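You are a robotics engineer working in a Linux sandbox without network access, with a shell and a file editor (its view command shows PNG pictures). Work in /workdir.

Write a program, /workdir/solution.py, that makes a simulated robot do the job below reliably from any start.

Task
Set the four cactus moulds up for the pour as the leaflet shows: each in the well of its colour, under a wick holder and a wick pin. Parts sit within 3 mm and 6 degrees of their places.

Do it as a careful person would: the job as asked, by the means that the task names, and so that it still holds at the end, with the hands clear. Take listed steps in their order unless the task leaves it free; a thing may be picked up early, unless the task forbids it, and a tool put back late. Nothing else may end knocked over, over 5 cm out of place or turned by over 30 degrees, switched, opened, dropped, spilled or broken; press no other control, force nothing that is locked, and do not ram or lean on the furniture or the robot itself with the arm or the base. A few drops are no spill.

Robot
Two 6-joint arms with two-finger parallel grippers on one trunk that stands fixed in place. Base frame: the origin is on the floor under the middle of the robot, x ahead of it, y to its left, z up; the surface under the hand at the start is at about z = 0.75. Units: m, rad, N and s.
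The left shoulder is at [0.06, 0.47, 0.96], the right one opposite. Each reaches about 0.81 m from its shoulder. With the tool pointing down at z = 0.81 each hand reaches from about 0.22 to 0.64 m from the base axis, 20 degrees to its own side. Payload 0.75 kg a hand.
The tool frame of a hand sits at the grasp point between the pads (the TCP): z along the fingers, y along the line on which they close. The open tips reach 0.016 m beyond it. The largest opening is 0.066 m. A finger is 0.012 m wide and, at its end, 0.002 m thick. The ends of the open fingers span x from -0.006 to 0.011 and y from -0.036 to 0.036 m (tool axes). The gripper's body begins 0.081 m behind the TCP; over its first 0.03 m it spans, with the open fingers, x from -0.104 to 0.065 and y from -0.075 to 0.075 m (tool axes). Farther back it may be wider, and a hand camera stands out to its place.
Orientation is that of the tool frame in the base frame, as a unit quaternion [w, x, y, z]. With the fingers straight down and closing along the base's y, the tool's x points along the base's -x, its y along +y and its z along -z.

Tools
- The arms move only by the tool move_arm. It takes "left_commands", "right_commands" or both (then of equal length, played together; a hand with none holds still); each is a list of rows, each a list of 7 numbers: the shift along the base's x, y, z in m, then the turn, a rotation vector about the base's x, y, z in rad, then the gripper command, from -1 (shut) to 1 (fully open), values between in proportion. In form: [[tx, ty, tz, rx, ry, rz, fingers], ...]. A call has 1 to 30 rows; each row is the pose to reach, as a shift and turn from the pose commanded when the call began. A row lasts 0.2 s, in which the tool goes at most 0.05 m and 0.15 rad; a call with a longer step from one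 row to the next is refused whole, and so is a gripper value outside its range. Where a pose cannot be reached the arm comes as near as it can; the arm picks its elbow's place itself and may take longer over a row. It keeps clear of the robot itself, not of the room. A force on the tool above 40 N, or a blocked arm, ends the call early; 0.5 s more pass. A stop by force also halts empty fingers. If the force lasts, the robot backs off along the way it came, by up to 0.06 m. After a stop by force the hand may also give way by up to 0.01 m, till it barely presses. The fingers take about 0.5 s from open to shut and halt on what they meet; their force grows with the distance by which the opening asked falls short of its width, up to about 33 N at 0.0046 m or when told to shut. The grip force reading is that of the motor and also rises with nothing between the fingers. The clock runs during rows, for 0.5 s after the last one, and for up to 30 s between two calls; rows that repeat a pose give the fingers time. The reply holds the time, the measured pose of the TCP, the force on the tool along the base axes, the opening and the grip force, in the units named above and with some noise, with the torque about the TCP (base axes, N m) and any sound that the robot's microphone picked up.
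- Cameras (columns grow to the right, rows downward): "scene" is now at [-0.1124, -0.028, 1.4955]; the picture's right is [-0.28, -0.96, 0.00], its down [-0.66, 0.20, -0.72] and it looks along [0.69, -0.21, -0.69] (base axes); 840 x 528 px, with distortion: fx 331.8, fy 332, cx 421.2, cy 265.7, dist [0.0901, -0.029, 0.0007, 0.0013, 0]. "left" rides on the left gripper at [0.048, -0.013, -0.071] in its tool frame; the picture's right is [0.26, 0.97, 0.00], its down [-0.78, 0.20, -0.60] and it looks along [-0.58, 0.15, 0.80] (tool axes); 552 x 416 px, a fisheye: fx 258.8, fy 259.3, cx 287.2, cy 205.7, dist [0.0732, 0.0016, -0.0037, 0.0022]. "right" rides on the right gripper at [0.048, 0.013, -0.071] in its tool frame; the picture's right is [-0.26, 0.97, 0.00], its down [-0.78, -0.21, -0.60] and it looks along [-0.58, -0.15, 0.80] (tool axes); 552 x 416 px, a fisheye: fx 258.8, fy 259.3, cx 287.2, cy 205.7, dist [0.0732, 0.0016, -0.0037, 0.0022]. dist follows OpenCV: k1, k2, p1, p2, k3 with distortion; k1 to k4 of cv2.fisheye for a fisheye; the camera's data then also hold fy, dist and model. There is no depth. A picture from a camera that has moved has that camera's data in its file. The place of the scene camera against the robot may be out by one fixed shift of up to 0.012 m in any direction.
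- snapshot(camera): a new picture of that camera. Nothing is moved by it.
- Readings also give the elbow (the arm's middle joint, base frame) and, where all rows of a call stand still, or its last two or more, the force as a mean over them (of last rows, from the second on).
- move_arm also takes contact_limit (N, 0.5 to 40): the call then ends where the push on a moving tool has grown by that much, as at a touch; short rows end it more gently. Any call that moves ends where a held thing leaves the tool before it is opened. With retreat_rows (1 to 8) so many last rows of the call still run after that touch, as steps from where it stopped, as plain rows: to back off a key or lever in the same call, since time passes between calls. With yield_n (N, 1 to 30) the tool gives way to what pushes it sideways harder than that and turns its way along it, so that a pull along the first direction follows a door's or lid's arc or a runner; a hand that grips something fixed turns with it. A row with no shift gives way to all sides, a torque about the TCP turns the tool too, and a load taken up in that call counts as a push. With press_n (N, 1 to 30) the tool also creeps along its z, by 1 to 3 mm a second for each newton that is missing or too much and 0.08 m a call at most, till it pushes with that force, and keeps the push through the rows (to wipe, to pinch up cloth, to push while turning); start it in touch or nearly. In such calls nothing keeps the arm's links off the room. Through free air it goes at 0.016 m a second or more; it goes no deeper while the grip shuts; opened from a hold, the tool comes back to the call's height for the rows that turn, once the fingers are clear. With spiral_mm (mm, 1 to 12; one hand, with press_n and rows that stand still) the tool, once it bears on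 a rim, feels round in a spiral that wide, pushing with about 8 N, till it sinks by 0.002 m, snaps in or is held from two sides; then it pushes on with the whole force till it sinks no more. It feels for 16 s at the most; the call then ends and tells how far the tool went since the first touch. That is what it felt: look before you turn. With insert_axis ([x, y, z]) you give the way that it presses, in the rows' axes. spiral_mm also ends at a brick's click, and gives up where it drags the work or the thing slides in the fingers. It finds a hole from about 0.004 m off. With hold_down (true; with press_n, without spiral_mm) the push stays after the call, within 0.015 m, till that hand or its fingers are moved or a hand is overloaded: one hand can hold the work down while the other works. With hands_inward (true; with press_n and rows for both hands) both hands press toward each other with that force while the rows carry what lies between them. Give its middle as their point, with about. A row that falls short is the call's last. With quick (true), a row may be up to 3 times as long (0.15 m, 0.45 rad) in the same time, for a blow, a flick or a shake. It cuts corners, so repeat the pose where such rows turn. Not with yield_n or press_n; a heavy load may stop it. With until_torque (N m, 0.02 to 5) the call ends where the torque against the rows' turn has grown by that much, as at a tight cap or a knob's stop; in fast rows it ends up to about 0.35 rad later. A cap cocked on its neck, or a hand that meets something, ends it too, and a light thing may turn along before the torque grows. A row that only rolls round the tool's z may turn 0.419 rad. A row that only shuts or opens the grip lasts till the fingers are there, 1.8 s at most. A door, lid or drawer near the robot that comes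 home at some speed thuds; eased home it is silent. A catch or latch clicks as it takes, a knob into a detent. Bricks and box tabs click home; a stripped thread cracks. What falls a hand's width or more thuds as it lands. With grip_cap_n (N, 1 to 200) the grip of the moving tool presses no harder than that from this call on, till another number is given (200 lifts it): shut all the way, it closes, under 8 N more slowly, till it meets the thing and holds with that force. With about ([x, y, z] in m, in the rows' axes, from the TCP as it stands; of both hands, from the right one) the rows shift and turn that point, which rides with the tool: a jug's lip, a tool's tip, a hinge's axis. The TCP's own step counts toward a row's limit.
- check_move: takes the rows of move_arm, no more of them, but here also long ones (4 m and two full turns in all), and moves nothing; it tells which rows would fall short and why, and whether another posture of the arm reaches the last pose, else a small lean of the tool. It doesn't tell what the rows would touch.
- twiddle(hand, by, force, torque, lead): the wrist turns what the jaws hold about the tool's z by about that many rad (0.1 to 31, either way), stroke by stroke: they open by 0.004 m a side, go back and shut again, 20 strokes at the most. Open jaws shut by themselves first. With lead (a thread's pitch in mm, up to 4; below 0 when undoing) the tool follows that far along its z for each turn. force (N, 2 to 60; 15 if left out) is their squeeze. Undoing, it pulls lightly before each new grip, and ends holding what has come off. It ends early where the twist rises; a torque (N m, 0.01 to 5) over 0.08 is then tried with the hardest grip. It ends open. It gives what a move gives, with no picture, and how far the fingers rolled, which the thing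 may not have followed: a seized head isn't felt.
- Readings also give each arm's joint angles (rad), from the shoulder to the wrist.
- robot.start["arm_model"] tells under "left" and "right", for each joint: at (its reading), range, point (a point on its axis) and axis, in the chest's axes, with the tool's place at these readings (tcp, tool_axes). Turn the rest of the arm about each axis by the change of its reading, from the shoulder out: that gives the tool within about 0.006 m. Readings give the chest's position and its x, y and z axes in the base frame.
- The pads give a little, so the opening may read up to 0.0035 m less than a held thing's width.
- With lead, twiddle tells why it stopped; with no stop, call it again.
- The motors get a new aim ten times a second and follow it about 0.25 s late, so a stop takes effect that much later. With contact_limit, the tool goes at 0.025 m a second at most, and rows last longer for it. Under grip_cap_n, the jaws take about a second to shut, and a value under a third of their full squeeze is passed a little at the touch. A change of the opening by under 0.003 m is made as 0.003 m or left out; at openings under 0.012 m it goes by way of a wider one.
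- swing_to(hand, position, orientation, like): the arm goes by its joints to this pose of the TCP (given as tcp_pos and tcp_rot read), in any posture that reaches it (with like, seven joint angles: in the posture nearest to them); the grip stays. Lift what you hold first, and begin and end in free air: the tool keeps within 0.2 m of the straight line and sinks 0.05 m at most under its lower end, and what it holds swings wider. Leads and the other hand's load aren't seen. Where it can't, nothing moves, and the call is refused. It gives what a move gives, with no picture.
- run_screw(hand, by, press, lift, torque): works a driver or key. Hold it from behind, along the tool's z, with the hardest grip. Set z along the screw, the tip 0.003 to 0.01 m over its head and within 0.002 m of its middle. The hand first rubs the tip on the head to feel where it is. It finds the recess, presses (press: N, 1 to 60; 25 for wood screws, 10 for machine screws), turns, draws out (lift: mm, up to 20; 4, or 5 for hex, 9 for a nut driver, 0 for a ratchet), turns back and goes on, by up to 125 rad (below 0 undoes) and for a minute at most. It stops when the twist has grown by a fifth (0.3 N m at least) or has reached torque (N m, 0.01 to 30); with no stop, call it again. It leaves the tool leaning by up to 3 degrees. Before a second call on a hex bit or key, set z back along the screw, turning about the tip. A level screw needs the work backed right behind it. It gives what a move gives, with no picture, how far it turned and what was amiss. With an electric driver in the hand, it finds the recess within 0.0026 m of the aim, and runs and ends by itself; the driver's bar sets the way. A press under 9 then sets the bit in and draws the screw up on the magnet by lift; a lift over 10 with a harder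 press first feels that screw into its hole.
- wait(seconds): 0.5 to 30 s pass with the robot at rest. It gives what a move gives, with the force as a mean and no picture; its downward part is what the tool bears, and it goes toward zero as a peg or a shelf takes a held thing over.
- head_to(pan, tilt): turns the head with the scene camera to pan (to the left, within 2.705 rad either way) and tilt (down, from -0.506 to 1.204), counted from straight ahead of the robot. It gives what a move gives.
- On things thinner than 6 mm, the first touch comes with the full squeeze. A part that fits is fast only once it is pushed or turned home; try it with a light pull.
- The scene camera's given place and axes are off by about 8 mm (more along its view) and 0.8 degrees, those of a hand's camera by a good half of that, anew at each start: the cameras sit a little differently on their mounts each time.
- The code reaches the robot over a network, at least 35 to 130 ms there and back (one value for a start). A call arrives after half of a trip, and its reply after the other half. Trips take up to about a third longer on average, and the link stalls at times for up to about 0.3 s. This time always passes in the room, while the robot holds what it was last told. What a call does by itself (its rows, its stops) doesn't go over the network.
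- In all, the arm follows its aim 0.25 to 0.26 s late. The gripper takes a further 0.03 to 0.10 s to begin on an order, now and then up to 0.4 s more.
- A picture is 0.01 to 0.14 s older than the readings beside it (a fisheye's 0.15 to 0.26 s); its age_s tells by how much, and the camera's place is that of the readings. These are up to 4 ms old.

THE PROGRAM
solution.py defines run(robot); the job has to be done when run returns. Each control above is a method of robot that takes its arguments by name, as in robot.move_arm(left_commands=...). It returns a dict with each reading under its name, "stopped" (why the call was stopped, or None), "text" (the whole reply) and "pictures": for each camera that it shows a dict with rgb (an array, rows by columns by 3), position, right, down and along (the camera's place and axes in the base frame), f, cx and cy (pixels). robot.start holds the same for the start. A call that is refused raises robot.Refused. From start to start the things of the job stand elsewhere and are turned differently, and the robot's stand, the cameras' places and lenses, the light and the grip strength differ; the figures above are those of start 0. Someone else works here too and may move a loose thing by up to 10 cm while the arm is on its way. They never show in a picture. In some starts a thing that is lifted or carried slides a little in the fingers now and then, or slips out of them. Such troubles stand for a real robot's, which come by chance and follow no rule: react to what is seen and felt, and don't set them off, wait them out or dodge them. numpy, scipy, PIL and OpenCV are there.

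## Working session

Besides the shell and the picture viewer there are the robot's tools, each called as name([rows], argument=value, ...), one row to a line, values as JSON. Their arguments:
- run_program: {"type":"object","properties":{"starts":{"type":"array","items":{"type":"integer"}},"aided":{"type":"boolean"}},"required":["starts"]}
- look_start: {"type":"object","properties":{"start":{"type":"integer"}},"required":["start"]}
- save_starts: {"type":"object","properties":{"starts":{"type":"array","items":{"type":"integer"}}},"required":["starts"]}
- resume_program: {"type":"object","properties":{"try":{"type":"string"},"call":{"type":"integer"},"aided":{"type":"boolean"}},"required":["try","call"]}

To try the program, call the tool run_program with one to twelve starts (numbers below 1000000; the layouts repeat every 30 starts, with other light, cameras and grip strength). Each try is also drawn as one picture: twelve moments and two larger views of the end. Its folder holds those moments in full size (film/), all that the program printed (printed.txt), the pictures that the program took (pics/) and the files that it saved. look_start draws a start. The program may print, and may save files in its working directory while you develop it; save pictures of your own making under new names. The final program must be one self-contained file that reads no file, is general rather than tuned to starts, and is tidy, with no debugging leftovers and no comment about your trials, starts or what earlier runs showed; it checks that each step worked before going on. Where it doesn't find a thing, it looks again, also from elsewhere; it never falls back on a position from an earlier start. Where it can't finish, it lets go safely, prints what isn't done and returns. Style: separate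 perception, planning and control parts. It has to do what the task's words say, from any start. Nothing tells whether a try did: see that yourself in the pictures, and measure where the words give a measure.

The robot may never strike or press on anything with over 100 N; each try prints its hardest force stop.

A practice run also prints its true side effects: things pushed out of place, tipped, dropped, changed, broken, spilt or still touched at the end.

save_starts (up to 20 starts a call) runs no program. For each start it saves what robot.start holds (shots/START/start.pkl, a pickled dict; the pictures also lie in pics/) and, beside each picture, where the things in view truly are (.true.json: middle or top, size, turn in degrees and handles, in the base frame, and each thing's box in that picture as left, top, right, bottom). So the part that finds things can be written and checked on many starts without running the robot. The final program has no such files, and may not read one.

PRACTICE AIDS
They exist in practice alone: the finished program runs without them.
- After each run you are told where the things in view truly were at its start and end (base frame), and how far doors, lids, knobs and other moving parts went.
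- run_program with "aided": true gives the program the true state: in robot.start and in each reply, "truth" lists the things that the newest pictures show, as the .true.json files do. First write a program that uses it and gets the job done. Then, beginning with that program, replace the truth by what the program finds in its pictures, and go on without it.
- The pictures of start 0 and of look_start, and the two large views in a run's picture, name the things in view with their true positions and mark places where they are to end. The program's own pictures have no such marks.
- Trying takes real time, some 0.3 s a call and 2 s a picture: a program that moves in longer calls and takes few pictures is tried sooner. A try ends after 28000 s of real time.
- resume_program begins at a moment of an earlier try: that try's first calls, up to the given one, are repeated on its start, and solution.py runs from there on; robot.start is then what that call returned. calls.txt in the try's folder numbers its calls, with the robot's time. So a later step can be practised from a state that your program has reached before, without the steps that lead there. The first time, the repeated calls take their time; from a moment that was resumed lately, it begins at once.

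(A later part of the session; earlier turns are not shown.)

```bash
cd /workdir && cat src/30_locating.py src/35_eyes.py
```

```text
class Relief:
    """The height of everything on and round the board, on a grid."""
    CELL, CORNER, SIZE = 2 * MM, np.array([-0.1, -0.95]), (520, 950)

    def __init__(self, pieces):
        grid = np.full(self.SIZE, TABLE, np.float32)
        for corners in sorted(pieces, key=lambda corners: corners[:, 2].max()):
            cells = np.round((corners[:, 1::-1] - self.CORNER[::-1]) / self.CELL * 16).astype(np.int32)
            cv2.fillConvexPoly(grid, cv2.convexHull(cells), float(corners[:, 2].max()), shift=4)
        self.grids = {0: grid}

    def height(self, points, margin=0.0):
        """The greatest height within margin of each point."""
        cells = round(margin / self.CELL)
        if cells not in self.grids:
            disc = cv2.getStructuringElement(cv2.MORPH_ELLIPSE, (2 * cells + 1,) * 2)
            self.grids[cells] = cv2.dilate(self.grids[0], disc)
        index = np.clip(((points[..., :2] - self.CORNER) / self.CELL + 0.5).astype(np.int32), 0, np.array(self.SIZE) - 1)
        return self.grids[cells][index[..., 0], index[..., 1]]

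    def depth(self, poses, points, margin):
        """How far each pose has to rise for these points, given in its frame, to come clear."""
        placed = np.float32(points) @ np.float32(poses[:, :3, :3]).transpose(0, 2, 1) + np.float32(poses[:, None, :3, 3])
        return (self.height(placed, margin) - placed[..., 2]).max(1)


def pieces_of(bodies):
    return [transform(body.at, piece) for body in bodies for piece in body.shape.pieces]


def flat_grid(frame, half, pitch):
    """Points on a rectangle in the xy plane of a frame."""
    x, y = np.meshgrid(*(np.arange(-h, h + 1e-9, pitch) for h in half))
    return transform(frame, np.stack([x.ravel(), y.ravel(), 0 * x.ravel()], 1))


def rests(shape):
    """The ways in which a shape can come to rest, upright first, each as a list of poses turned about z.

    Each pose has the shape's middle over the origin and its support at z = 0.
    """
    def poses(rotation, count=1, whole=2 * np.pi):
        T = pose(rotation, -rotation @ shape.middle * [1, 1, 0])
        T = shifted(T, -Z * transform(T, shape.points)[:, 2].min())
        return [spin(whole * k / count) @ T for k in range(count)]

    if isinstance(shape, Holder):
        return [poses(np.eye(3), 36, np.pi)]
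    lying = poses(turn(Y * np.pi / 2), 12) if isinstance(shape, Mould) else poses(turn(Y * 83 * DEG), 24)
    return [poses(np.eye(3)), lying, poses(turn(Y * np.pi))]


def colour_miss(logs, shape):
    """How far these log colours are from the shape's own; brightness counts less than hue."""
    step = logs - log_colour(shape.colour)
    return np.linalg.norm(step - 0.6 * step.mean(-1, keepdims=True), axis=-1)


def outline_support(view, camera, shape, rest, places, tile):
    """How well (0 to 1) the picture shows the shape, in this rest, at each place."""
    back, plain = inverse(camera), np.eye(3) - 0.5 / 3
    expected = np.array([colour_step(shape.colour, ground) for ground in GROUNDS if ground != shape.colour]) @ plain
    support = np.zeros(len(places))
    tiles = np.unique(np.round(places / tile), axis=0, return_inverse=True)[1].ravel()
    for k in range(tiles.max() + 1):
        here = places[tiles == k]
        rim = outline(transform(rest, shape.points), camera[:3, 3] - here.mean(0), 24, 0)
        probes = rim.point + np.array([-1, 1])[:, None, None] * shape.probe * rim.outward
        pixels = view.project(transform(back, here[:, None, None] + probes))
        inner, outer = np.moveaxis(np.log(view.sample(pixels) + DARK_FLOOR), 1, 0)
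        miss = np.linalg.norm(((outer - inner) @ plain)[:, :, None] - expected, axis=3) / np.linalg.norm(expected, axis=1)
        alike = np.clip(2 - colour_miss(inner, shape) / 0.35, 0, 1)
        support[tiles == k] = np.mean(np.maximum(1 - miss.min(2), 0) * alike * view.shows(pixels).all(1), 1)
    return support


def has_colour(view, camera, body, blockers):
    """Whether the picture has a body's colour just inside its outline, where that shows."""
    shape, eye = body.shape, camera[:3, 3]
    rim = outline(transform(body.at, shape.points), eye, 24, 0)
    points = rim.point - shape.probe * rim.outward
    pixels = view.project(transform(inverse(camera), points))
    pixels = pixels[view.shows(pixels) & ~hidden(points, eye, carried(blockers, camera))]
    miss = colour_miss(np.log(view.sample(pixels) + DARK_FLOOR), shape)
    return len(miss) > 3 and np.median(miss) < (0.45 if isinstance(shape, Pin) else 0.75)


def likeliest(view, camera, shape, places, share):
    """The indices of that share of these places whose pixels have most nearly the shape's colour."""
    pixels = view.project(transform(inverse(camera), places))
    miss = colour_miss(np.log(view.sample(pixels) + DARK_FLOOR), shape)
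    shown = np.flatnonzero(view.shows(pixels))
    return shown[np.argsort(miss[shown])[:max(1, int(share * len(shown)))]]


def best_apart(scored, count, apart):
    """The best of some (score, pose, middle), no two with their middles close together."""
    kept = []
    for entry in sorted(scored, key=lambda entry: -entry[0]):
        if all(np.linalg.norm(entry[2] - other[2]) > apart for other in kept):
            kept.append(entry)
        if len(kept) == count:
            break
    return kept


def rough_places(view, camera, shape, way, places, relief):
    """The few poses, of one way of resting, at which the picture looks most like the shape."""
    scored = []
    for rest in way:
        feet = transform(rest, shape.points)
        here = places.copy()
        here[:, 2] = relief.height(places[:, None] + feet[feet[:, 2] < 1.5 * MM]).max(1)
        here = here[here[:, 2] + rest[2, 3] > TABLE - 1 * MM]
        if len(here):
            support = outline_support(view, camera, shape, rest, here, 0.4 * abs(camera[2, 3] - TABLE))
            scored += [(support[k], shifted(rest, here[k]), here[k]) for k in np.argsort(-support)[:40] if support[k] > 0.25]
    return [rough for _, rough, _ in best_apart(scored, 6, 15 * MM)]


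def level_doubt(at, turns, shifts):
    """A covariance of the pose at, from standard deviations along the base's axes."""
    return reframed(spread(turns, shifts), pose(at[:3, :3].T))


Seat = namedtuple("Seat", "kind colour")
SEATS = ([Seat(Mould, colour) for colour in COLOURS]
         + [Seat(kind, colour) for kind in (Holder, Pin) for colour in COLOURS[::-1]])      # in the leaflet's order


def below(seat):
    """The seats at the same well that have to be filled first."""
    return [other for other in SEATS[:SEATS.index(seat)] if other.colour == seat.colour]


def misfit(shape, at, goal):
    """How far a part at this pose is from the goal pose: sideways at its worst hole or tip, upward, and in tilt."""
    points = np.array([[x, 0, 0] for x, _ in getattr(shape, "HOLES", [(0, 0)])], float)
    offsets = min((transform(at, points * sign) - transform(goal, points) for sign in (1, -1)), key=np.linalg.norm)
    return np.linalg.norm(offsets[:, :2], axis=1).max(), offsets[:, 2].mean(), angle_between(at[:3, 2], goal[:3, 2])


class Scene:
    """Where the board, the stand and the twelve parts are believed to be.

    A held part has no pose.  A lost one keeps the pose at which it was last seen, if any.
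    """
    FLAT = spread([1e-3, 1e-3, 1], [8, 8, 1e-3])        # the doubt of something that stands flat, before it is fitted

    def __init__(self):
        self.board, self.stand = Body(Board(), None), Body(Stand(), None)
        self.parts = [Body(Mould(colour), None) for colour in COLOURS] + [Body(kind(), None) for kind in (Holder, Pin) for _ in COLOURS]
        self.lost = list(self.parts)
        self.seated, self.on_stand = {}, {}             # the part in each filled seat, and its pose on the stand
        self.refuted = []                               # where a close look has shown that a part is not

    def placed(self, but=None, ghosts=False):
        return [body for body in [self.board, self.stand] + self.parts
                if body.at is not None and body is not but and (ghosts or body not in self.lost)]

    def suited(self, seat):
        """The parts that could fill this seat and are in no other."""
        return [part for part in self.parts if isinstance(part.shape, seat.kind) and part not in self.seated.values()
                and (seat.kind is not Mould or part.shape.colour == seat.colour)]

    def seat_pose(self, seat):
        well = self.stand.at @ pose(None, Y * Stand.WELL_Y[seat.colour])
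        if seat.kind is Mould:
            return shifted(well, Z * Stand.WELL_FLOOR)
        if seat.kind is Holder:
            return shifted(well, Z * Stand.POST_TOP)
        holder = self.seated.get(Seat(Holder, seat.colour))
        hole = shifted(well, Z * Stand.POST_TOP) if holder is None else holder.at
        return pose(well[:3, :3], hole[:3, 3] + Z * (Holder.HEIGHT - Pin.SHAFT))

    def accept(self, part):
        """Counts a part as seated if it sits in a free seat of its own; tells whether it does."""
        for seat in SEATS:
            if seat not in self.seated and part in self.suited(seat):
                sideways, upward, tilt = misfit(part.shape, part.at, self.seat_pose(seat))
                if sideways < 2.5 * MM and abs(upward) < 2.2 * MM and tilt < 4.5 * DEG:
                    self.seated[seat], self.on_stand[seat] = part, inverse(self.stand.at) @ part.at
        return part in self.seated.values()

    def follow_stand(self):
        """Seated parts go where the stand goes."""
        for seat, part in self.seated.items():
            part.at = self.stand.at @ self.on_stand[seat]
            part.doubt = reframed(self.stand.doubt, inverse(self.on_stand[seat])) + spread(0.3, 0.3)

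    def jostle(self):
        """Allows for a touch that may have shifted the stand."""
        self.stand.doubt = self.stand.doubt + spread([0, 0, 0.4], [1.2, 1.2, 0])
        self.follow_stand()

    def unseat(self, part):
        self.seated = {seat: other for seat, other in self.seated.items() if other is not part}

    def lose(self, part):
        self.unseat(part)
        if part not in self.lost:
            self.lost.append(part)

    def find_stand(self, view, camera, doubt):
        """Finds the stand and the board under it in a picture from the head; gives that camera's pose, or None."""
        shape, height = self.stand.shape, TABLE + Board.THICKNESS
        places = flat_grid(pose(None, (0.45, 0, height)), (0.25, 0.5), 14 * MM)
        places = places[likeliest(view, camera, shape, places + Z * shape.TOP, 0.25)]
        scored = []
        for angle in np.arange(-90, 90, 5) * DEG:
            support = outline_support(view, camera, shape, spin(angle), places, 1.0)
            scored += [(support[k], shifted(spin(angle), places[k]), places[k]) for k in np.argsort(-support)[:5]]
        for _, rough, _ in best_apart(scored, 6, 30 * MM):
            fits = [locate_body(view, camera, Body(shape, rough @ spin(angle), spread([1, 1, 3], [14, 14, 8])))
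                    for angle in (0, np.pi)]
            at = max(fits, key=lambda result: result.matched).at
            at = shifted(spin(heading(at[:3, 0])), [*at[:2, 3], height])
            seated = [Body(part.shape, at @ self.on_stand[seat], self.FLAT) for seat, part in self.seated.items()]
            under = Body(self.board.shape, at @ pose(None, np.negative(Board.STAND)), self.FLAT)
            for board in [under] if self.board.at is None else [self.board, under]:
                result = locate_camera(view, camera, doubt, [Body(shape, at, self.FLAT), board] + seated)
                if min(share_matched([one]) for one in result.bodies[:2]) > 0.45:
                    self.put_kit(result.bodies[0].at, result.bodies[1].at)
                    return result.camera
        return None

    def put_kit(self, stand, board):
        """Gives the stand and the board these poses; the parts go along with them."""
        for part in self.parts:
            if part.at is not None:
                part.at = board @ inverse(self.board.at) @ part.at
        self.board.at, self.stand.at, self.stand.doubt = board, stand, spread([1e-3, 1e-3, 0.3], [1, 1, 1e-3])
        self.follow_stand()

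    def find(self, part, view, camera, blockers=(), avoid=()):
        """Searches one picture for a lost part, but not at the points to avoid, and gives it its pose if it is there."""
        shape, eye, known = part.shape, camera[:3, 3], self.placed()
        relief = Relief(pieces_of(known))
        places = flat_grid(self.board.at @ pose(None, -X * 0.04), np.array(Board.HALF) + [0.07, 0.14], shape.probe)
        places[:, 2] = relief.height(places, 6 * MM)
        middles = places + Z * shape.WIDTH / 2
        twins = [body for body in known if type(body.shape) is type(shape)]
        free = ~hidden(middles, eye, known + carried(blockers, camera)) & ~hidden(2 * middles - eye, eye, twins)
        places = places[free][likeliest(view, camera, shape, middles[free], 0.12)]
        others = carried(known, inverse(camera)) + list(blockers)
        seats = [Body(shape, self.seat_pose(seat), spread([5, 5, 4], [2, 2, 4])) for seat in SEATS
                 if isinstance(shape, seat.kind) and seat.kind is not Pin and seat not in self.seated]
        best, best_merit = None, 0
        for fallen, way in enumerate(rests(shape)):
            guesses = [Body(shape, rough, level_doubt(rough, [3, 3, 8], [4, 4, 1]))
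                       for rough in rough_places(view, camera, shape, way, places, relief)]
            for guess in guesses + seats * (not fallen):
                result = locate_body(view, camera, guess, others)
                merit, middle = (result.score + 0.3 * result.matched) * (0.7 if fallen else 1), transform(result.at, shape.middle)
                if (result.matched >= max(0.55 * result.sought, 16) and merit > best_merit
                        and not hidden(2 * middle[None] - eye, eye, twins)[0]
                        and all(np.linalg.norm(middle - point) > 15 * MM for point in avoid)
                        and has_colour(view, camera, Body(shape, result.at), others)):
                    best, best_merit = result, merit
            if best is not None and share_matched([best]) > 0.7:
                break
        if best is not None:
            part.at, part.doubt = best.at, best.doubt + level_doubt(best.at, [0.1, 0.1, 1], [2, 2, 0.1])
            self.lost.remove(part)
            self.settle(part, view, camera, blockers)

    def settle(self, part, view, camera, blockers=()):
        """Where a part seems to stand level on what lies under it, and the picture allows it, takes it that it does."""
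        shape, known = part.shape, self.placed(part)
        level = shifted(spin(heading(part.at[:3, 0])), part.at[:3, 3])
        feet = transform(level, shape.points[shape.points[:, 2] < shape.points[:, 2].min() + 1e-6])
        level = shifted(level, Z * (Relief(pieces_of(known)).height(feet).max() - feet[0, 2]))
        if abs((level - part.at)[2, 3]) < 5 * MM and angle_between(part.at[:3, 2], Z) < 8 * DEG:
            others = carried(known, inverse(camera)) + list(blockers)
            free = fit(view, camera, None, [part], others, None, (1.5,)).bodies[0]
            held = fit(view, camera, None, [Body(shape, level, spread([0.1, 0.1, 3], [3, 3, 0.1]))], others).bodies[0]
            if held.matched > 0.85 * free.matched:
                part.at, part.doubt = held.at, held.doubt + spread([0, 0, 1], [2, 2, 0])


class Calibration:
    """Takes an arm's readings to the true poses of its tool and camera.

    A Kalman filter learns from every picture an offset of each joint, a shift of the whole arm,
    and a small slack of the tool that holds only near the present posture.
    """
    OFFSETS, SHIFT, SLACK = np.array([20, 25, 30, 55, 40, 55]) * 1e-3, np.array([15, 15, 6]) * MM, spread(0.25, 0.9)

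    def __init__(self, kinematics, mount):
        self.kinematics, self.mount = kinematics, mount
        self.state = np.zeros(15)
        self.doubt = block_diag(np.diag(self.OFFSETS ** 2), np.diag(self.SHIFT ** 2), self.SLACK)

    def model(self, joints):
        """The tool's true pose, and how it changes with the state."""
        T, jacobian = self.kinematics.forward(joints + self.state[:6])
        slope = np.hstack([jacobian, np.vstack([np.zeros((3, 3)), T[:3, :3].T]), np.eye(6)])
        return nudged(shifted(T, self.state[6:9]), self.state[9:]), slope

    def tool(self, joints):
        return self.model(joints)[0]

    def tool_doubt(self, joints):
        slope = self.model(joints)[1]
        return slope @ self.doubt @ slope.T

    def camera(self, joints):
        return self.tool(joints) @ self.mount, reframed(self.tool_doubt(joints), inverse(self.mount))

    def nominal(self, tools):
        return pose(None, -self.state[6:9]) @ tools @ inverse(nudged(np.eye(4), self.state[9:]))

    def postures(self, tools):
        joints, stretch = self.kinematics.postures(self.nominal(tools))
        return joints - self.state[:6], stretch

    def joints(self, tool, near):
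        """The readings at which the tool truly has this pose, or None."""
        joints = self.kinematics.solve(self.nominal(tool), near + self.state[:6])
        return None if joints is None else joints - self.state[:6]

    def moved(self, change):
        keep = np.r_[np.ones(9), np.full(6, np.exp(-np.linalg.norm(change) / 0.5))]
        self.state *= keep
        self.doubt *= np.outer(keep, keep)
        self.loosen((1 - keep[-1] ** 2) * self.SLACK + spread(0.03, 0.12))

    def loosen(self, doubt):
        self.doubt[9:, 9:] += doubt

    def learn(self, joints, camera, doubt):
        """Takes in the camera's pose and covariance after a fit that had this filter as its prior."""
        for _ in range(3):
            tool, slope = self.model(joints)
            gain = self.doubt @ slope.T @ np.linalg.inv(slope @ self.doubt @ slope.T)
            self.state += gain @ change_between(tool, camera @ inverse(self.mount))
        self.doubt -= gain @ (slope @ self.doubt @ slope.T - reframed(doubt, self.mount)) @ gain.T
        self.loosen(spread(0.05, 0.15))


# a picture, the camera's pose, what rides before that camera, the share of each body's edges that matched,
# and the bodies that should show plainly but don't
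Sight = namedtuple("Sight", "view camera riders shares absent")


class Eyes:
    """Takes pictures, and keeps the scene, the arms' calibrations and the held part's pose true to them."""

    def __init__(self, robot, scene):
        self.robot, self.scene = robot, scene
        self.head = None            # the head camera's true pose, once it has found the stand

    def picture(self, camera):
        return View(self.robot.snapshot(camera=camera)["pictures"][camera])

    def survey(self):
        """A look from the head, which finds the stand and as many lost parts as it can.  Tells whether the stand shows."""
        scene, view = self.scene, self.picture("scene")
        if self.head is None:
            self.head = camera = scene.find_stand(view, view.read, HEAD_DOUBT)
        else:
            kit = fit(view, self.head, STILL_DOUBT, scene.placed())
            moved = min(share_matched([one]) for one in kit.bodies[:2]) < 0.45
            camera = scene.find_stand(view, self.head, STILL_DOUBT) if moved else kit.camera
        if camera is None:
            return False
        bodies = scene.placed()
        for body, one in zip(bodies[2:], fit(view, camera, None, bodies).bodies[2:]):
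            if one.sought >= 20 and one.matched < 0.3 * one.sought and body not in scene.seated.values():
                scene.lose(body)
        for part in list(scene.lost):
            scene.find(part, view, camera, avoid=scene.refuted)
        return True

    def find_mount(self, arm, view):
        """Finds how the camera sits on the hand, from where the fingers show.  Tells whether it could."""
        result = locate_camera(view, arm.calibration.mount, spread(0.35, 4), [Body(Fingers(arm.width), np.eye(4))])
        if share_matched(result.bodies) < 0.6:
            return False
        arm.calibration.mount = result.camera
        return True

    def look(self, arm, view=None):
        """A look with a hand's camera; None if the picture doesn't show where that camera is."""
        view = view or self.picture(arm.side)
        calibration, bodies = arm.calibration, self.scene.placed()
        fingers = Body(Fingers(arm.width), inverse(calibration.mount))
        riders = [fingers] + carried([arm.load] if arm.load else [], fingers.at)
        camera, doubt = calibration.camera(arm.joints)
        result = fit(view, camera, doubt, bodies, riders)
        if share_matched(result.bodies) < 0.68 and sum(one.sought for one in result.bodies) > 60:
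            extra = spread(0.7, 3)
            wide = locate_camera(view, camera, doubt + extra, bodies, riders)
            if share_matched(wide.bodies) > share_matched(result.bodies) + 0.05:
                calibration.loosen(reframed(extra, calibration.mount))
                result = fit(view, camera, doubt + extra, bodies, riders, {"camera": wide.camera}, (2.5, 1.5, 1.5))
        if share_matched(result.bodies) < 0.45 and sum(one.sought for one in result.bodies) > 60:
            return None
        calibration.learn(arm.joints, result.camera, result.doubt)
        shares, absent = {}, []
        for body, one in zip(bodies, result.bodies):
            if one.sought >= 12:
                shares[body] = one.matched / one.sought
                if body.doubt is not None and shares[body] > 0.5:
                    body.at, body.doubt = one.at, one.doubt + level_doubt(one.at, [0.01, 0.01, 0.2], [0.3, 0.3, 0.01])
                elif one.sought >= (30 if isinstance(body.shape, Pin) else 60) and shares[body] < 0.2:
                    absent.append(body)
        self.scene.follow_stand()
        if arm.load:
            shares[arm.load] = self.follow_load(arm, view, result.camera, fingers)
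        return Sight(view, result.camera, riders, shares, absent)

    def search(self, sight):
        for part in list(self.scene.lost):
            self.scene.find(part, sight.view, sight.camera, sight.riders)

    def follow_load(self, arm, view, camera, fingers):
        """Measures how the held part sits between the fingers, and gives the share of its edges that matched.

        It counts as having slid only where that fits the picture clearly better.
        """
        load, mount = arm.load, arm.calibration.mount
        shape, seen = load.shape, load.bias @ load.at
        blockers = [fingers] + carried(self.scene.placed(), inverse(camera))
        pinch = inverse(load.at) @ pose(None, Fingers.TIP - Z * 5 * MM)
        steady = load.doubt + reframed(spread([0.1, 0.3, 0.1], [0.15, 0.05, 0.15]), pinch)
        result = fit(view, mount, None, [Body(shape, seen, steady)], blockers, None, (3, 2, 1.5, 1.5)).bodies[0]
        loose = steady + reframed(spread([0.1, 10, 0.1], [4, 0.05, 4]), pinch)
        if isinstance(shape, Mould):
            loose += spread([1, 1, 6], [0.5, 0.5, 0])
        elif isinstance(shape, Holder):
            loose += spread([4, 0, 0.3], [0, 0.3, 0])
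        slid = locate_body(view, mount, Body(shape, seen, loose), blockers)
        if isinstance(shape, Pin) and slid.score > result.score + 2:
            slid = locate_swung(view, mount, Body(shape, slid.at), pose(inverse(slid.at)[:3, :3], shape.middle), blockers)
        if slid.score > result.score + 2 + 0.04 * result.sought:
            result = slid
        if share_matched([result]) > 0.45:
            load.at, load.doubt = inverse(load.bias) @ result.at, result.doubt
        return share_matched([result])

    def gauge_load(self, arm, resting):
        """Learns the bias of the last look at a held part that still has the height and tilt of this resting pose.

        One picture tells a part's distance and tilt less exactly than its support does.
        """
        load, tool = arm.load, arm.tool
        seen, eye = tool @ load.at, transform(tool, arm.calibration.mount[:3, 3])
        ray = transform(seen, load.shape.middle) - eye
        middle = eye + ray * (transform(resting, load.shape.middle) - eye)[2] / ray[2]
        R = turn(np.cross(seen[:3, 2], resting[:3, 2])) @ seen[:3, :3]
        if np.linalg.norm(middle - eye - ray) < 4 * MM and angle_between(seen[:3, 2], resting[:3, 2]) < 3 * DEG:
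            at = inverse(tool) @ pose(R, middle - R @ load.shape.middle)
            load.at, load.bias = at, load.at @ inverse(at)
```

```bash
cd /workdir && cat src/40_kinematics.py src/45_planning.py src/50_control.py
```

```text
# ============================================================================ planning

class Kinematics:
    """One arm's chain of six joints, from the robot's own model of it."""
    USED = [0, 1, 3, 4, 5, 6]           # the third of the seven joint readings is a dummy

    def __init__(self, model, chest):
        self.home, self.limits = np.array(model["at"])[self.USED], np.array(model["range"])[self.USED]
        self.points = transform(chest, np.array(model["point"])[self.USED])
        self.axes = unit(np.array(model["axis"])[self.USED]) @ chest[:3, :3].T
        self.tool = chest @ pose(Rotation.from_matrix(np.array(model["tool_axes"]).T).as_matrix(), model["tcp"])
        self.shoulder, elbow, wrist = self.points[[1, 2, 4]]
        self.upper, self.fore = np.linalg.norm(elbow - self.shoulder), np.linalg.norm(wrist - elbow)
        self.wrist = transform(inverse(self.tool), wrist)
        forearm = unit(wrist - elbow)
        self.signs = np.sign([self.axes[0] @ Z, 1, 1, self.axes[3] @ forearm, 1, self.axes[5] @ self.tool[:3, 2]])
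        self.zero = self.home - self.signs * self.angles(self.tool[None])[0][0]

    def forward(self, joints):
        """The tool's pose, and how it changes with each joint."""
        T, points, axes = np.eye(4), np.empty((6, 3)), np.empty((6, 3))
        for k in range(6):
            points[k], axes[k] = T[:3, :3] @ self.points[k] + T[:3, 3], T[:3, :3] @ self.axes[k]
            R = turn(self.axes[k] * (joints[k] - self.home[k]))
            T = T @ pose(R, self.points[k] - R @ self.points[k])
        T = T @ self.tool
        return T, np.vstack([(axes @ T[:3, :3]).T, (np.cross(axes, T[:3, 3] - points) @ T[:3, :3]).T])

    def solve(self, target, near):
        """The joints near these that give the target pose, or None."""
        joints = np.array(near, float)
        for _ in range(40):
            T, jacobian = self.forward(joints)
            error = change_between(T, target)
            if np.abs(error).max() < 2e-6:
                return joints
            step = np.linalg.solve(jacobian.T @ jacobian + 1e-7 * np.eye(6), jacobian.T @ error)
            joints += step * min(1, 0.3 / np.abs(step).max())
        return None

    def angles(self, tools):
        """The angles of an ideal arm, elbow up, for many tool poses, and the distance from shoulder to wrist."""
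        way = tools[:, :3, :3] @ self.wrist + tools[:, :3, 3] - self.shoulder
        reach = np.linalg.norm(way, axis=1)
        cosine = (reach ** 2 - self.upper ** 2 - self.fore ** 2) / (2 * self.upper * self.fore)
        bend = np.arccos(np.clip(cosine, -1, 1))
        waist = np.arctan2(way[:, 1], way[:, 0])
        pitch = -np.arcsin(way[:, 2] / reach) - np.arctan2(self.fore * np.sin(bend), self.upper + self.fore * np.cos(bend))
        forearm = Rotation.from_euler("ZY", np.stack([waist, pitch + bend], 1)).as_matrix()
        hand = forearm.transpose(0, 2, 1) @ tools[:, :3, :3] @ np.array([Z, Y, -X]).T
        wrist = [np.arctan2(hand[:, 1, 0], -hand[:, 2, 0]), np.arccos(np.clip(hand[:, 0, 0], -1, 1)),
                 np.arctan2(hand[:, 0, 1], hand[:, 0, 2])]
        return np.stack([waist, pitch, bend] + wrist, 1), reach

    def postures(self, tools):
        """Rough joints for many tool poses, and the share of the arm's length that each needs."""
        angles, reach = self.angles(tools)
        return self.zero + self.signs * angles, reach / (self.upper + self.fore)

    def levers(self, joints):
        """How far the upper arm, the forearm and the hand each stand out sideways, as a share of their length."""
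        _, pitch, bend, roll, nod, _ = (joints - self.zero) * self.signs
        return np.array([np.cos(pitch), np.cos(pitch + bend),
                         np.cos(pitch + bend) * np.cos(nod) - np.sin(pitch + bend) * np.sin(nod) * np.cos(roll)])


DOWN = np.diag([-1.0, 1.0, -1.0])
HAND = np.vstack([filled(box_corners((-19.5 * MM, 0), 84.5 * MM, 75 * MM, -81 * MM, -81 * MM), (15, 13, 1)),
                  filled(box_corners((-19.5 * MM, 0), 84.5 * MM, 75 * MM, -171 * MM, -81 * MM), (2, 13, 7)),
                  filled(box_corners((48 * MM, 0), 12 * MM, 25 * MM, -85 * MM, -68 * MM), (2, 5, 2))])
TRUNK = [box_corners((0, 0), 0.19, 0.62, TABLE, 0.835)] + [box_corners((0.06, y), 0.11, 0.11, TABLE, 1.0) for y in (-0.47, 0.47)]
CLUTTER = [box_corners((0.42, 0), 0.275, 0.9, 0, 0.1), box_corners((0.55, 0), 0.2, 0.9, 0, 0.5)]    # behind the board

# pinch: height of the grasp on the part; along: how far from its middle the grasp may be; sinks: how far the fingertips
# may pass it; grip: force in newtons; entry: height over its seat at which it first meets it; gap: height over its seat
# at which it is let go; play: how well it has to be lined up; detour: cost of putting it down for another grasp
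Handling = namedtuple("Handling", "pinch along sinks grip entry gap play detour")
HANDLING = {Mould: Handling(30 * MM, (0,), (9 * MM,), 12, 14.4 * MM, 0.7 * MM, 1.2 * MM, 1.5),
            Holder: Handling(2.5 * MM, (0, 12 * MM), (5.3 * MM, 2.2 * MM), 20, 11 * MM, 2 * MM, 0.9 * MM, 3),
            Pin: Handling(52 * MM, (0,), (5.5 * MM,), 15, 44 * MM, 2 * MM, 1.2 * MM, 3)}
APPROACH_ROOM, RELEASE_ROOM = 15 * MM, 7 * MM       # how much wider than the part the fingers open
CARRY_HEIGHT = TABLE + 0.1                          # of a part's foot, at the most
TURN_COST = 1.5                                     # of putting a part down turned about its axis


def room(scene, but=None):
    """The relief of all that a hand has to keep clear of."""
    return Relief(pieces_of(scene.placed(but, ghosts=True)) + TRUNK + [transform(scene.board.at, piece) for piece in CLUTTER])


def lift_needed(relief, tools, width, margin=0.0, load=None):
    """How far each tool pose has to rise for the hand, and what it holds, to be clear by margin."""
    depths = [relief.depth(tools, Fingers(width).skin(), 2 * MM + margin), relief.depth(tools, HAND, 8 * MM + margin) + 5 * MM]
    if load:
        depths.append(relief.depth(tools, np.vstack(pieces_of([load])), 2 * MM + margin))
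    return np.max(depths, 0) + margin


def strain(arm, tools, relief, width, rise):
    """How awkward each tool pose is for this arm; infinite where it is not clear, or out of reach even when risen."""
    joints, stretch = arm.calibration.postures(tools)
    risen = arm.calibration.postures(pose(None, Z * rise) @ tools)[1]
    limits = arm.calibration.kinematics.limits
    possible = np.all((joints > limits[:, 0] + 0.15) & (joints < limits[:, 1] - 0.15), 1) & (np.maximum(stretch, risen) < 0.982)
    possible &= (joints[:, 2] < 2.7) & (np.abs(joints[:, 3]) < 1.7) & (joints[:, 4] > 0.3) & (tools[:, 2, 2] < -0.5)
    if possible.any():
        possible[possible] = lift_needed(relief, tools[possible], width) < 0.5 * MM
    lean = np.arctan2(-tools[:, 2, 0], -tools[:, 2, 2])
    cost = ((lean - 8 * DEG) / (25 * DEG)) ** 2 + (joints[:, 3] / 1.2) ** 2 + (joints[:, 5] / 4) ** 2
    cost += (np.maximum(stretch - 0.88, 0) / 0.08) ** 2 + (np.maximum(0.7 - joints[:, 4], 0) / 0.4) ** 2
    return np.where(possible, cost, np.inf)


def upright(at):
    return at[2, 2] > np.cos(25 * DEG)


def turns(shape, at):
    """Turns about its own axis that a part at this pose may as well be thought to have."""
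    if abs(at[2, 2]) > 0.7 or isinstance(shape, Holder):
        return np.array([spin(2 * np.pi * k / shape.SYMMETRY) for k in range(shape.SYMMETRY)])
    level = np.arctan2(at[2, 1], at[2, 0])
    return np.array([spin(level), spin(level + np.pi)])


def holds(shape, fallen):
    """Tool poses in the part's frame, and a cost for each.  The tool leans about the line on which it closes."""
    handling, poses, costs = HANDLING[type(shape)], [], []
    leans = np.arange(-180, 180, 7.5) if fallen else np.array([0, 8, 16, 22, 27, 31, 35, 40])
    for lean, along, sink in product(leans * DEG, handling.along, handling.sinks):
        R, depth = turn(-Y * lean) @ DOWN, sink
        if isinstance(shape, Holder):
            depth = (sink - Fingers.TIP_HALF_WIDTH * abs(np.sin(lean))) / np.cos(lean)
        elif isinstance(shape, Pin):
            depth = sink - 2.5 * MM * abs(np.sin(2 * lean))
        if depth > -1 * MM and (abs(lean) < 41 * DEG or not isinstance(shape, Holder)):
            poses.append(pose(R, Z * handling.pinch - X * along - R @ (Fingers.TIP - Z * depth)))
            costs.append(0.7 * handling.sinks.index(sink) + 0.7 * handling.along.index(along))
    return np.array(poses), np.array(costs)


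def free_places(scene, shape, relief, ways):
    """Poses on the board, well clear of other things, at which a part can be put down for a while."""
    spots = flat_grid(scene.board.at, np.array(Board.HALF) - 50 * MM, 32 * MM)
    places = np.array([shifted(rest, spot) for way in ways for rest in way[::max(1, len(way) // 8)] for spot in spots])
    points = np.vstack(shape.pieces)
    clear = relief.depth(places, points, 22 * MM) < 1 * MM
    inside = np.abs(transform(inverse(scene.board.at), points @ places[:, :3, :3].transpose(0, 2, 1) + places[:, None, :3, 3]))
    return places[clear & np.all(inside[..., :2] < np.array(Board.HALF) - 15 * MM, (1, 2))]


# grasp: the tool's pose in the part's frame; stop: where to put the part down for another grasp, or None
Leg = namedtuple("Leg", "arm grasp stop")


def plan_leg(scene, arms, part, goal):
    """The first leg of the easiest way to bring a part to the goal pose, or None."""
    shape, relief, fallen = part.shape, room(scene, part), not upright(part.at)
    handling, (grasps, grasp_costs) = HANDLING[type(shape)], holds(shape, fallen)
    wide, narrow = min(shape.WIDTH + APPROACH_ROOM, Fingers.WIDEST), shape.WIDTH + RELEASE_ROOM

    def rated(at, width):
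        """The strain of each arm, turn and hold for a part at this pose."""
        options = turns(shape, at)
        tools = (at @ options[:, None] @ grasps).reshape(-1, 4, 4)
        costs = [strain(arm, tools, relief, width, CARRY_HEIGHT - at[2, 3]) for arm in arms]
        return np.reshape(costs, (len(arms), len(options), -1)) + grasp_costs

    first = rated(part.at, wide)
    stops, setting = [None], [rated(shifted(goal, Z * handling.gap), narrow)]
    taking, detours = [np.full_like(setting[0], np.inf)], [0]
    if (first.min(1) + setting[0].min(1)).min() > 3 + handling.detour:
        ways = rests(shape)[isinstance(shape, Pin):2 if fallen else 1]
        for stop in free_places(scene, shape, relief, ways) if ways else []:
            stops.append(stop)
            taking.append(rated(stop, wide))
            setting.append(rated(shifted(stop, Z * 4 * MM), wide) if isinstance(shape, Holder) else taking[-1])
            detours.append(handling.detour + sum(np.linalg.norm(stop[:3, 3] - end[:3, 3]) for end in (part.at, goal)))
    take, put = (np.array([costs.min(1) for costs in table]) for table in (taking, setting))
    between = np.array([(costs + put).min((1, 2)) for costs in take]) + detours
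    onward = np.r_[0, between[1:, 0]]
    onward = np.minimum(onward, (between + onward).min(1))
    total = (first.min(1) + put).min((1, 2)) + detours + onward
    if not np.isfinite(total.min()):
        return None
    last = setting[total.argmin()]
    turned = last.min(1, keepdims=True) + TURN_COST
    costs = first + (np.minimum(last, turned) if last.shape == first.shape else turned)
    arm, option, hold = np.unravel_index(costs.argmin(), costs.shape)
    return Leg(arms[arm], turns(shape, part.at)[option] @ grasps[hold], stops[total.argmin()])


def plan_placing(scene, arm, places, entry):
    """The place, the turn of the held part there and the gap to let it go at that suit the hold the arm has; or None."""
    shape, relief = arm.load.shape, room(scene)
    highest = min(entry - 3.5 * MM, 10 * MM) if entry else 14 * MM
    options = [(at, option, gap) for at in places for option in turns(shape, at)
               for gap in np.arange(HANDLING[type(shape)].gap, highest, 1.5 * MM)]
    if not options:
        return None
    tools = np.array([shifted(at @ option, Z * (gap + 0.5 * MM)) for at, option, gap in options]) @ inverse(arm.load.at)
    costs = strain(arm, tools, relief, shape.WIDTH + RELEASE_ROOM, CARRY_HEIGHT - places[0][2, 3])
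    costs += [TURN_COST * (option[0, 0] < 0.999) + gap / MM for _, option, gap in options]
    return options[costs.argmin()] if np.isfinite(costs).any() else None


def plan_view(scene, arm, point, distance):
    """A tool pose from which the hand's camera sees this point well, and its strain."""
    aim = arm.calibration.mount[:3, 3] + distance * unit(np.array([-0.25, 0, 1]))
    rotations = [turn(Z * angle * DEG) @ turn(-Y * lean * DEG) @ DOWN for angle in range(-90, 91, 15) for lean in range(0, 50, 8)]
    tools = np.array([pose(R, point - R @ aim) for R in rotations])
    costs = strain(arm, pose(None, -Z * 0.04) @ tools, room(scene), Fingers.WIDEST, 0.09)
    return tools[costs.argmin()], costs.min()


def within_reach(arm, tool):
    """This tool pose, drawn level towards the shoulder as far as the arm needs."""
    kinematics = arm.calibration.kinematics
    inward = unit((kinematics.shoulder - transform(tool, kinematics.wrist)) * [1, 1, 0])
    tools = np.array([shifted(tool, inward * way) for way in np.arange(0, 0.1, 2 * MM)])
    return tools[np.argmax(arm.calibration.postures(tools)[1] < 0.985)]


def clearance(scene, arm, joints):
    """The margin to keep on the way to this posture; wider while the arm is little known or something is lost."""
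    return 14 * MM + 1.5 * np.sqrt(np.linalg.eigvalsh(arm.calibration.tool_doubt(joints)[3:, 3:])[-1]) + 30 * MM * bool(scene.lost)


def plan_rise(scene, arm, least):
    """The pose straight above the tool at which it is clear of everything, and at least so much higher."""
    lift = lift_needed(room(scene), arm.tool[None], arm.width, clearance(scene, arm, arm.joints), arm.load)[0]
    return within_reach(arm, shifted(arm.tool, Z * max(lift, least)))


def plan_route(scene, arm, goal):
    """Three runs of tool poses to the goal: straight up, across over everything, and straight down."""
    calibration, start = arm.calibration, arm.tool
    end = calibration.postures(goal[None])[0][0]
    shares = np.linspace(0, 1, 41)
    tools = np.array([pose(calibration.tool(arm.joints + share * (end - arm.joints))[:3, :3],
                           start[:3, 3] + share * (goal - start)[:3, 3]) for share in shares])
    lift = lift_needed(room(scene), tools, arm.width, clearance(scene, arm, end), arm.load)
    height = np.max(tools[:, 2, 3] + lift, where=lift > 0, initial=0)
    tools[:, 2, 3] = np.linspace(max(start[2, 3], height), max(goal[2, 3], height), len(tools))
    tools = [within_reach(arm, tool) for tool in tools]
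    return tools[:1], tools, [within_reach(arm, goal)]


# ============================================================================= control

class Mishap(Exception):
    """A step didn't go as it should."""


class Load(Body):
    """A held part, at its pose in the tool frame.  bias takes that pose to the one at which it fits a picture best."""

    def __init__(self, part, at, width):
        shape = part.shape.squeezed(at[1, :3], width + 1 * MM) if isinstance(part.shape, Mould) else part.shape
        super().__init__(shape, at, spread(0.7, 0.7) if isinstance(shape, Pin) else spread([1.5, 1.5, 4], 1.5))
        self.part, self.origin, self.bias, self.tries = part, part.at, np.eye(4), 0


class Softness:
    """How far an arm's joints come to rest from their commands.

    Each joint sags under the arm's weight and stops short by its friction, against the way it last went.
    A Kalman filter corrects both from where each free move ends.
    """
    SAG = np.array([[0, 0, 0], [21, 9, 1], [0, 7, 2], [0, 0, 0], [0, 0, 6], [0, 0, 0]]) * 1e-3     # per lever
    FRICTION, FRICTION_PER_SAG = np.array([2.7, 4, 4, 3, 3, 3.5]) * 1e-3, 0.45
    DOUBT = np.array([1, 4, 3, 2, 2, 1, 0.7, 2, 2, 1, 1.5, 1.5]) * 1e-3
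    SCATTER = spread(0.2, 0.6)

    def __init__(self, kinematics):
        self.kinematics = kinematics
        self.way = np.zeros(6)
        self.correction, self.doubt = np.zeros(12), np.diag(self.DOUBT ** 2)

    def moved(self, change):
        self.way += (np.sign(change) - self.way) * (1 - np.exp(-np.abs(change) / 3e-3))
        self.doubt += np.diag(self.DOUBT ** 2) * np.linalg.norm(change[:3]) * np.repeat([0.5, 0.2], 6)

    def command(self, joints):
        """The command that brings the arm to rest at these joints."""
        sag = self.SAG @ self.kinematics.levers(joints)
        friction = self.FRICTION + self.FRICTION_PER_SAG * np.abs(sag) + self.correction[6:]
        return joints - sag - self.correction[:6] + friction * self.way

    def learn(self, asked, reached):
        slope = np.hstack([np.eye(6), -np.diag(self.way)])
        to_joints = np.linalg.pinv(self.kinematics.forward(reached)[1], 1e-3)
        noise = to_joints @ self.SCATTER @ to_joints.T + np.diag((0.7e-3 + self.FRICTION * (1 - self.way ** 2)) ** 2)
        self.doubt += np.diag(self.DOUBT ** 2) * 0.01
        gain = self.doubt @ slope.T @ np.linalg.inv(slope @ self.doubt @ slope.T + noise)
        self.correction += gain @ np.clip(reached - asked, -0.03, 0.03)
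        self.doubt -= gain @ slope @ self.doubt


class Arm:
    """Drives one soft arm so that its tool truly comes to the pose asked."""
    ROW = {False: (25 * MM, 0.08), True: (4 * MM, 0.03)}    # the longest row of a brisk and of a gentle move

    def __init__(self, robot, side):
        self.robot, self.side = robot, side
        start = robot.start
        self.kinematics = Kinematics(start["arm_model"][side], pose(np.array(start["chest axes"]).T, start["chest position"]))
        self.aim = self.read_pose(start)
        self.calibration = Calibration(self.kinematics, inverse(self.aim) @ View(start["pictures"][side]).read)
        self.softness = Softness(self.kinematics)
        self.joints, self.fingers, self.load = self.kinematics.home, 1.0, None
        self.take(start)

    @property
    def tool(self):
        return self.calibration.tool(self.joints)

    @property
    def dropped(self):
        return self.load is not None and self.width < 4 * MM

    def read_pose(self, reply):
        w, x, y, z = reply[self.side + "_tcp_rot"]
        return pose(Rotation.from_quat([x, y, z, w]).as_matrix(), reply[self.side + "_tcp_pos"])

    def take(self, reply):
        rough = np.array(reply[self.side + "_joint angles"])[Kinematics.USED]
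        joints = self.kinematics.solve(self.read_pose(reply), rough)
        joints = rough if joints is None else joints
        self.calibration.moved(joints - self.joints)
        self.joints, self.width = joints, reply[self.side + "_gripper_width"]

    def send(self, aims, **options):
        """Plays commanded poses, a row each."""
        for first in range(0, len(aims), 30):
            some = aims[first:first + 30]
            rows = [[*(T - self.aim)[:3, 3], *turn_vector(T[:3, :3] @ self.aim[:3, :3].T), self.fingers] for T in some]
            reply = self.robot.move_arm(**{self.side + "_commands": np.array(rows).tolist()}, **options)
            self.take(reply)
            self.aim = some[-1]
            if reply["stopped"]:
                self.aim = self.read_pose(reply)
                raise Mishap(f"the {self.side} arm stopped: {reply['stopped']}")
            if self.dropped:
                raise Mishap(f"the {self.side} hand has lost its part")

    def follow(self, tools, gently=False, free=True):
        """Takes the tool through these true poses.  free: it is not expected to touch anything."""
        tools = [self.tool] + list(tools)
        changes = np.array([change_between(A, B) for A, B in zip(tools, tools[1:])])
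        step, angle = self.ROW[gently]
        lengths = np.maximum(np.linalg.norm(changes[:, 3:], axis=1) / step, np.linalg.norm(changes[:, :3], axis=1) / angle) + 1e-6
        ends = np.cumsum(lengths)
        count = int(1.25 * ends[-1]) + 2
        joints, aims = self.joints, []
        for share in np.arange(1, count + 1) / count:
            done = ends[-1] * (share - 0.6 * np.sin(2 * np.pi * share) / (2 * np.pi))
            k = min(np.searchsorted(ends, done), len(ends) - 1)
            before, joints = joints, self.calibration.joints(nudged(tools[k], changes[k] * (1 + (done - ends[k]) / lengths[k])), joints)
            if joints is None:
                raise Mishap(f"a pose is out of the {self.side} arm's reach")
            self.softness.moved(joints - before)
            aims.append(self.kinematics.forward(self.softness.command(joints))[0])
        self.send(self.evened(aims) + aims[-1:] * 2, **({"contact_limit": 30} if gently else {}))
        if free:
            self.softness.learn(joints, self.joints)

    def evened(self, aims):
        """These commanded poses, with more put in where a step would be too long for a row."""
        rows = []
        for A, B in zip([self.aim] + aims, aims):
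            change = change_between(A, B)
            count = int(max(np.linalg.norm(change[3:]) / 0.045, np.linalg.norm(change[:3]) / 0.135)) + 1
            rows += [nudged(A, change * (k + 1) / count) for k in range(count)]
        return rows

    def move(self, tool, gently=False, free=True):
        self.follow([tool], gently, free)

    def open(self, width):
        self.fingers = float(np.clip(2 * width / Fingers.WIDEST - 1, -1, 1))
        self.send([self.aim] * 3)

    def shut(self, force):
        self.fingers = -1.0
        self.send([self.aim] * 6, grip_cap_n=force)

    def swing(self, aim):
        """Swings through free air to a pose as the robot reads it; this also makes the commanded pose known."""
        x, y, z, w = Rotation.from_matrix(aim[:3, :3]).as_quat()
        like = np.insert(self.kinematics.postures(aim[None])[0][0], 2, 0)
        reply = self.robot.swing_to(hand=self.side, position=aim[:3, 3].tolist(), orientation=[w, x, y, z], like=like.tolist())
        self.take(reply)
        self.aim = self.read_pose(reply) if reply["stopped"] else aim
```

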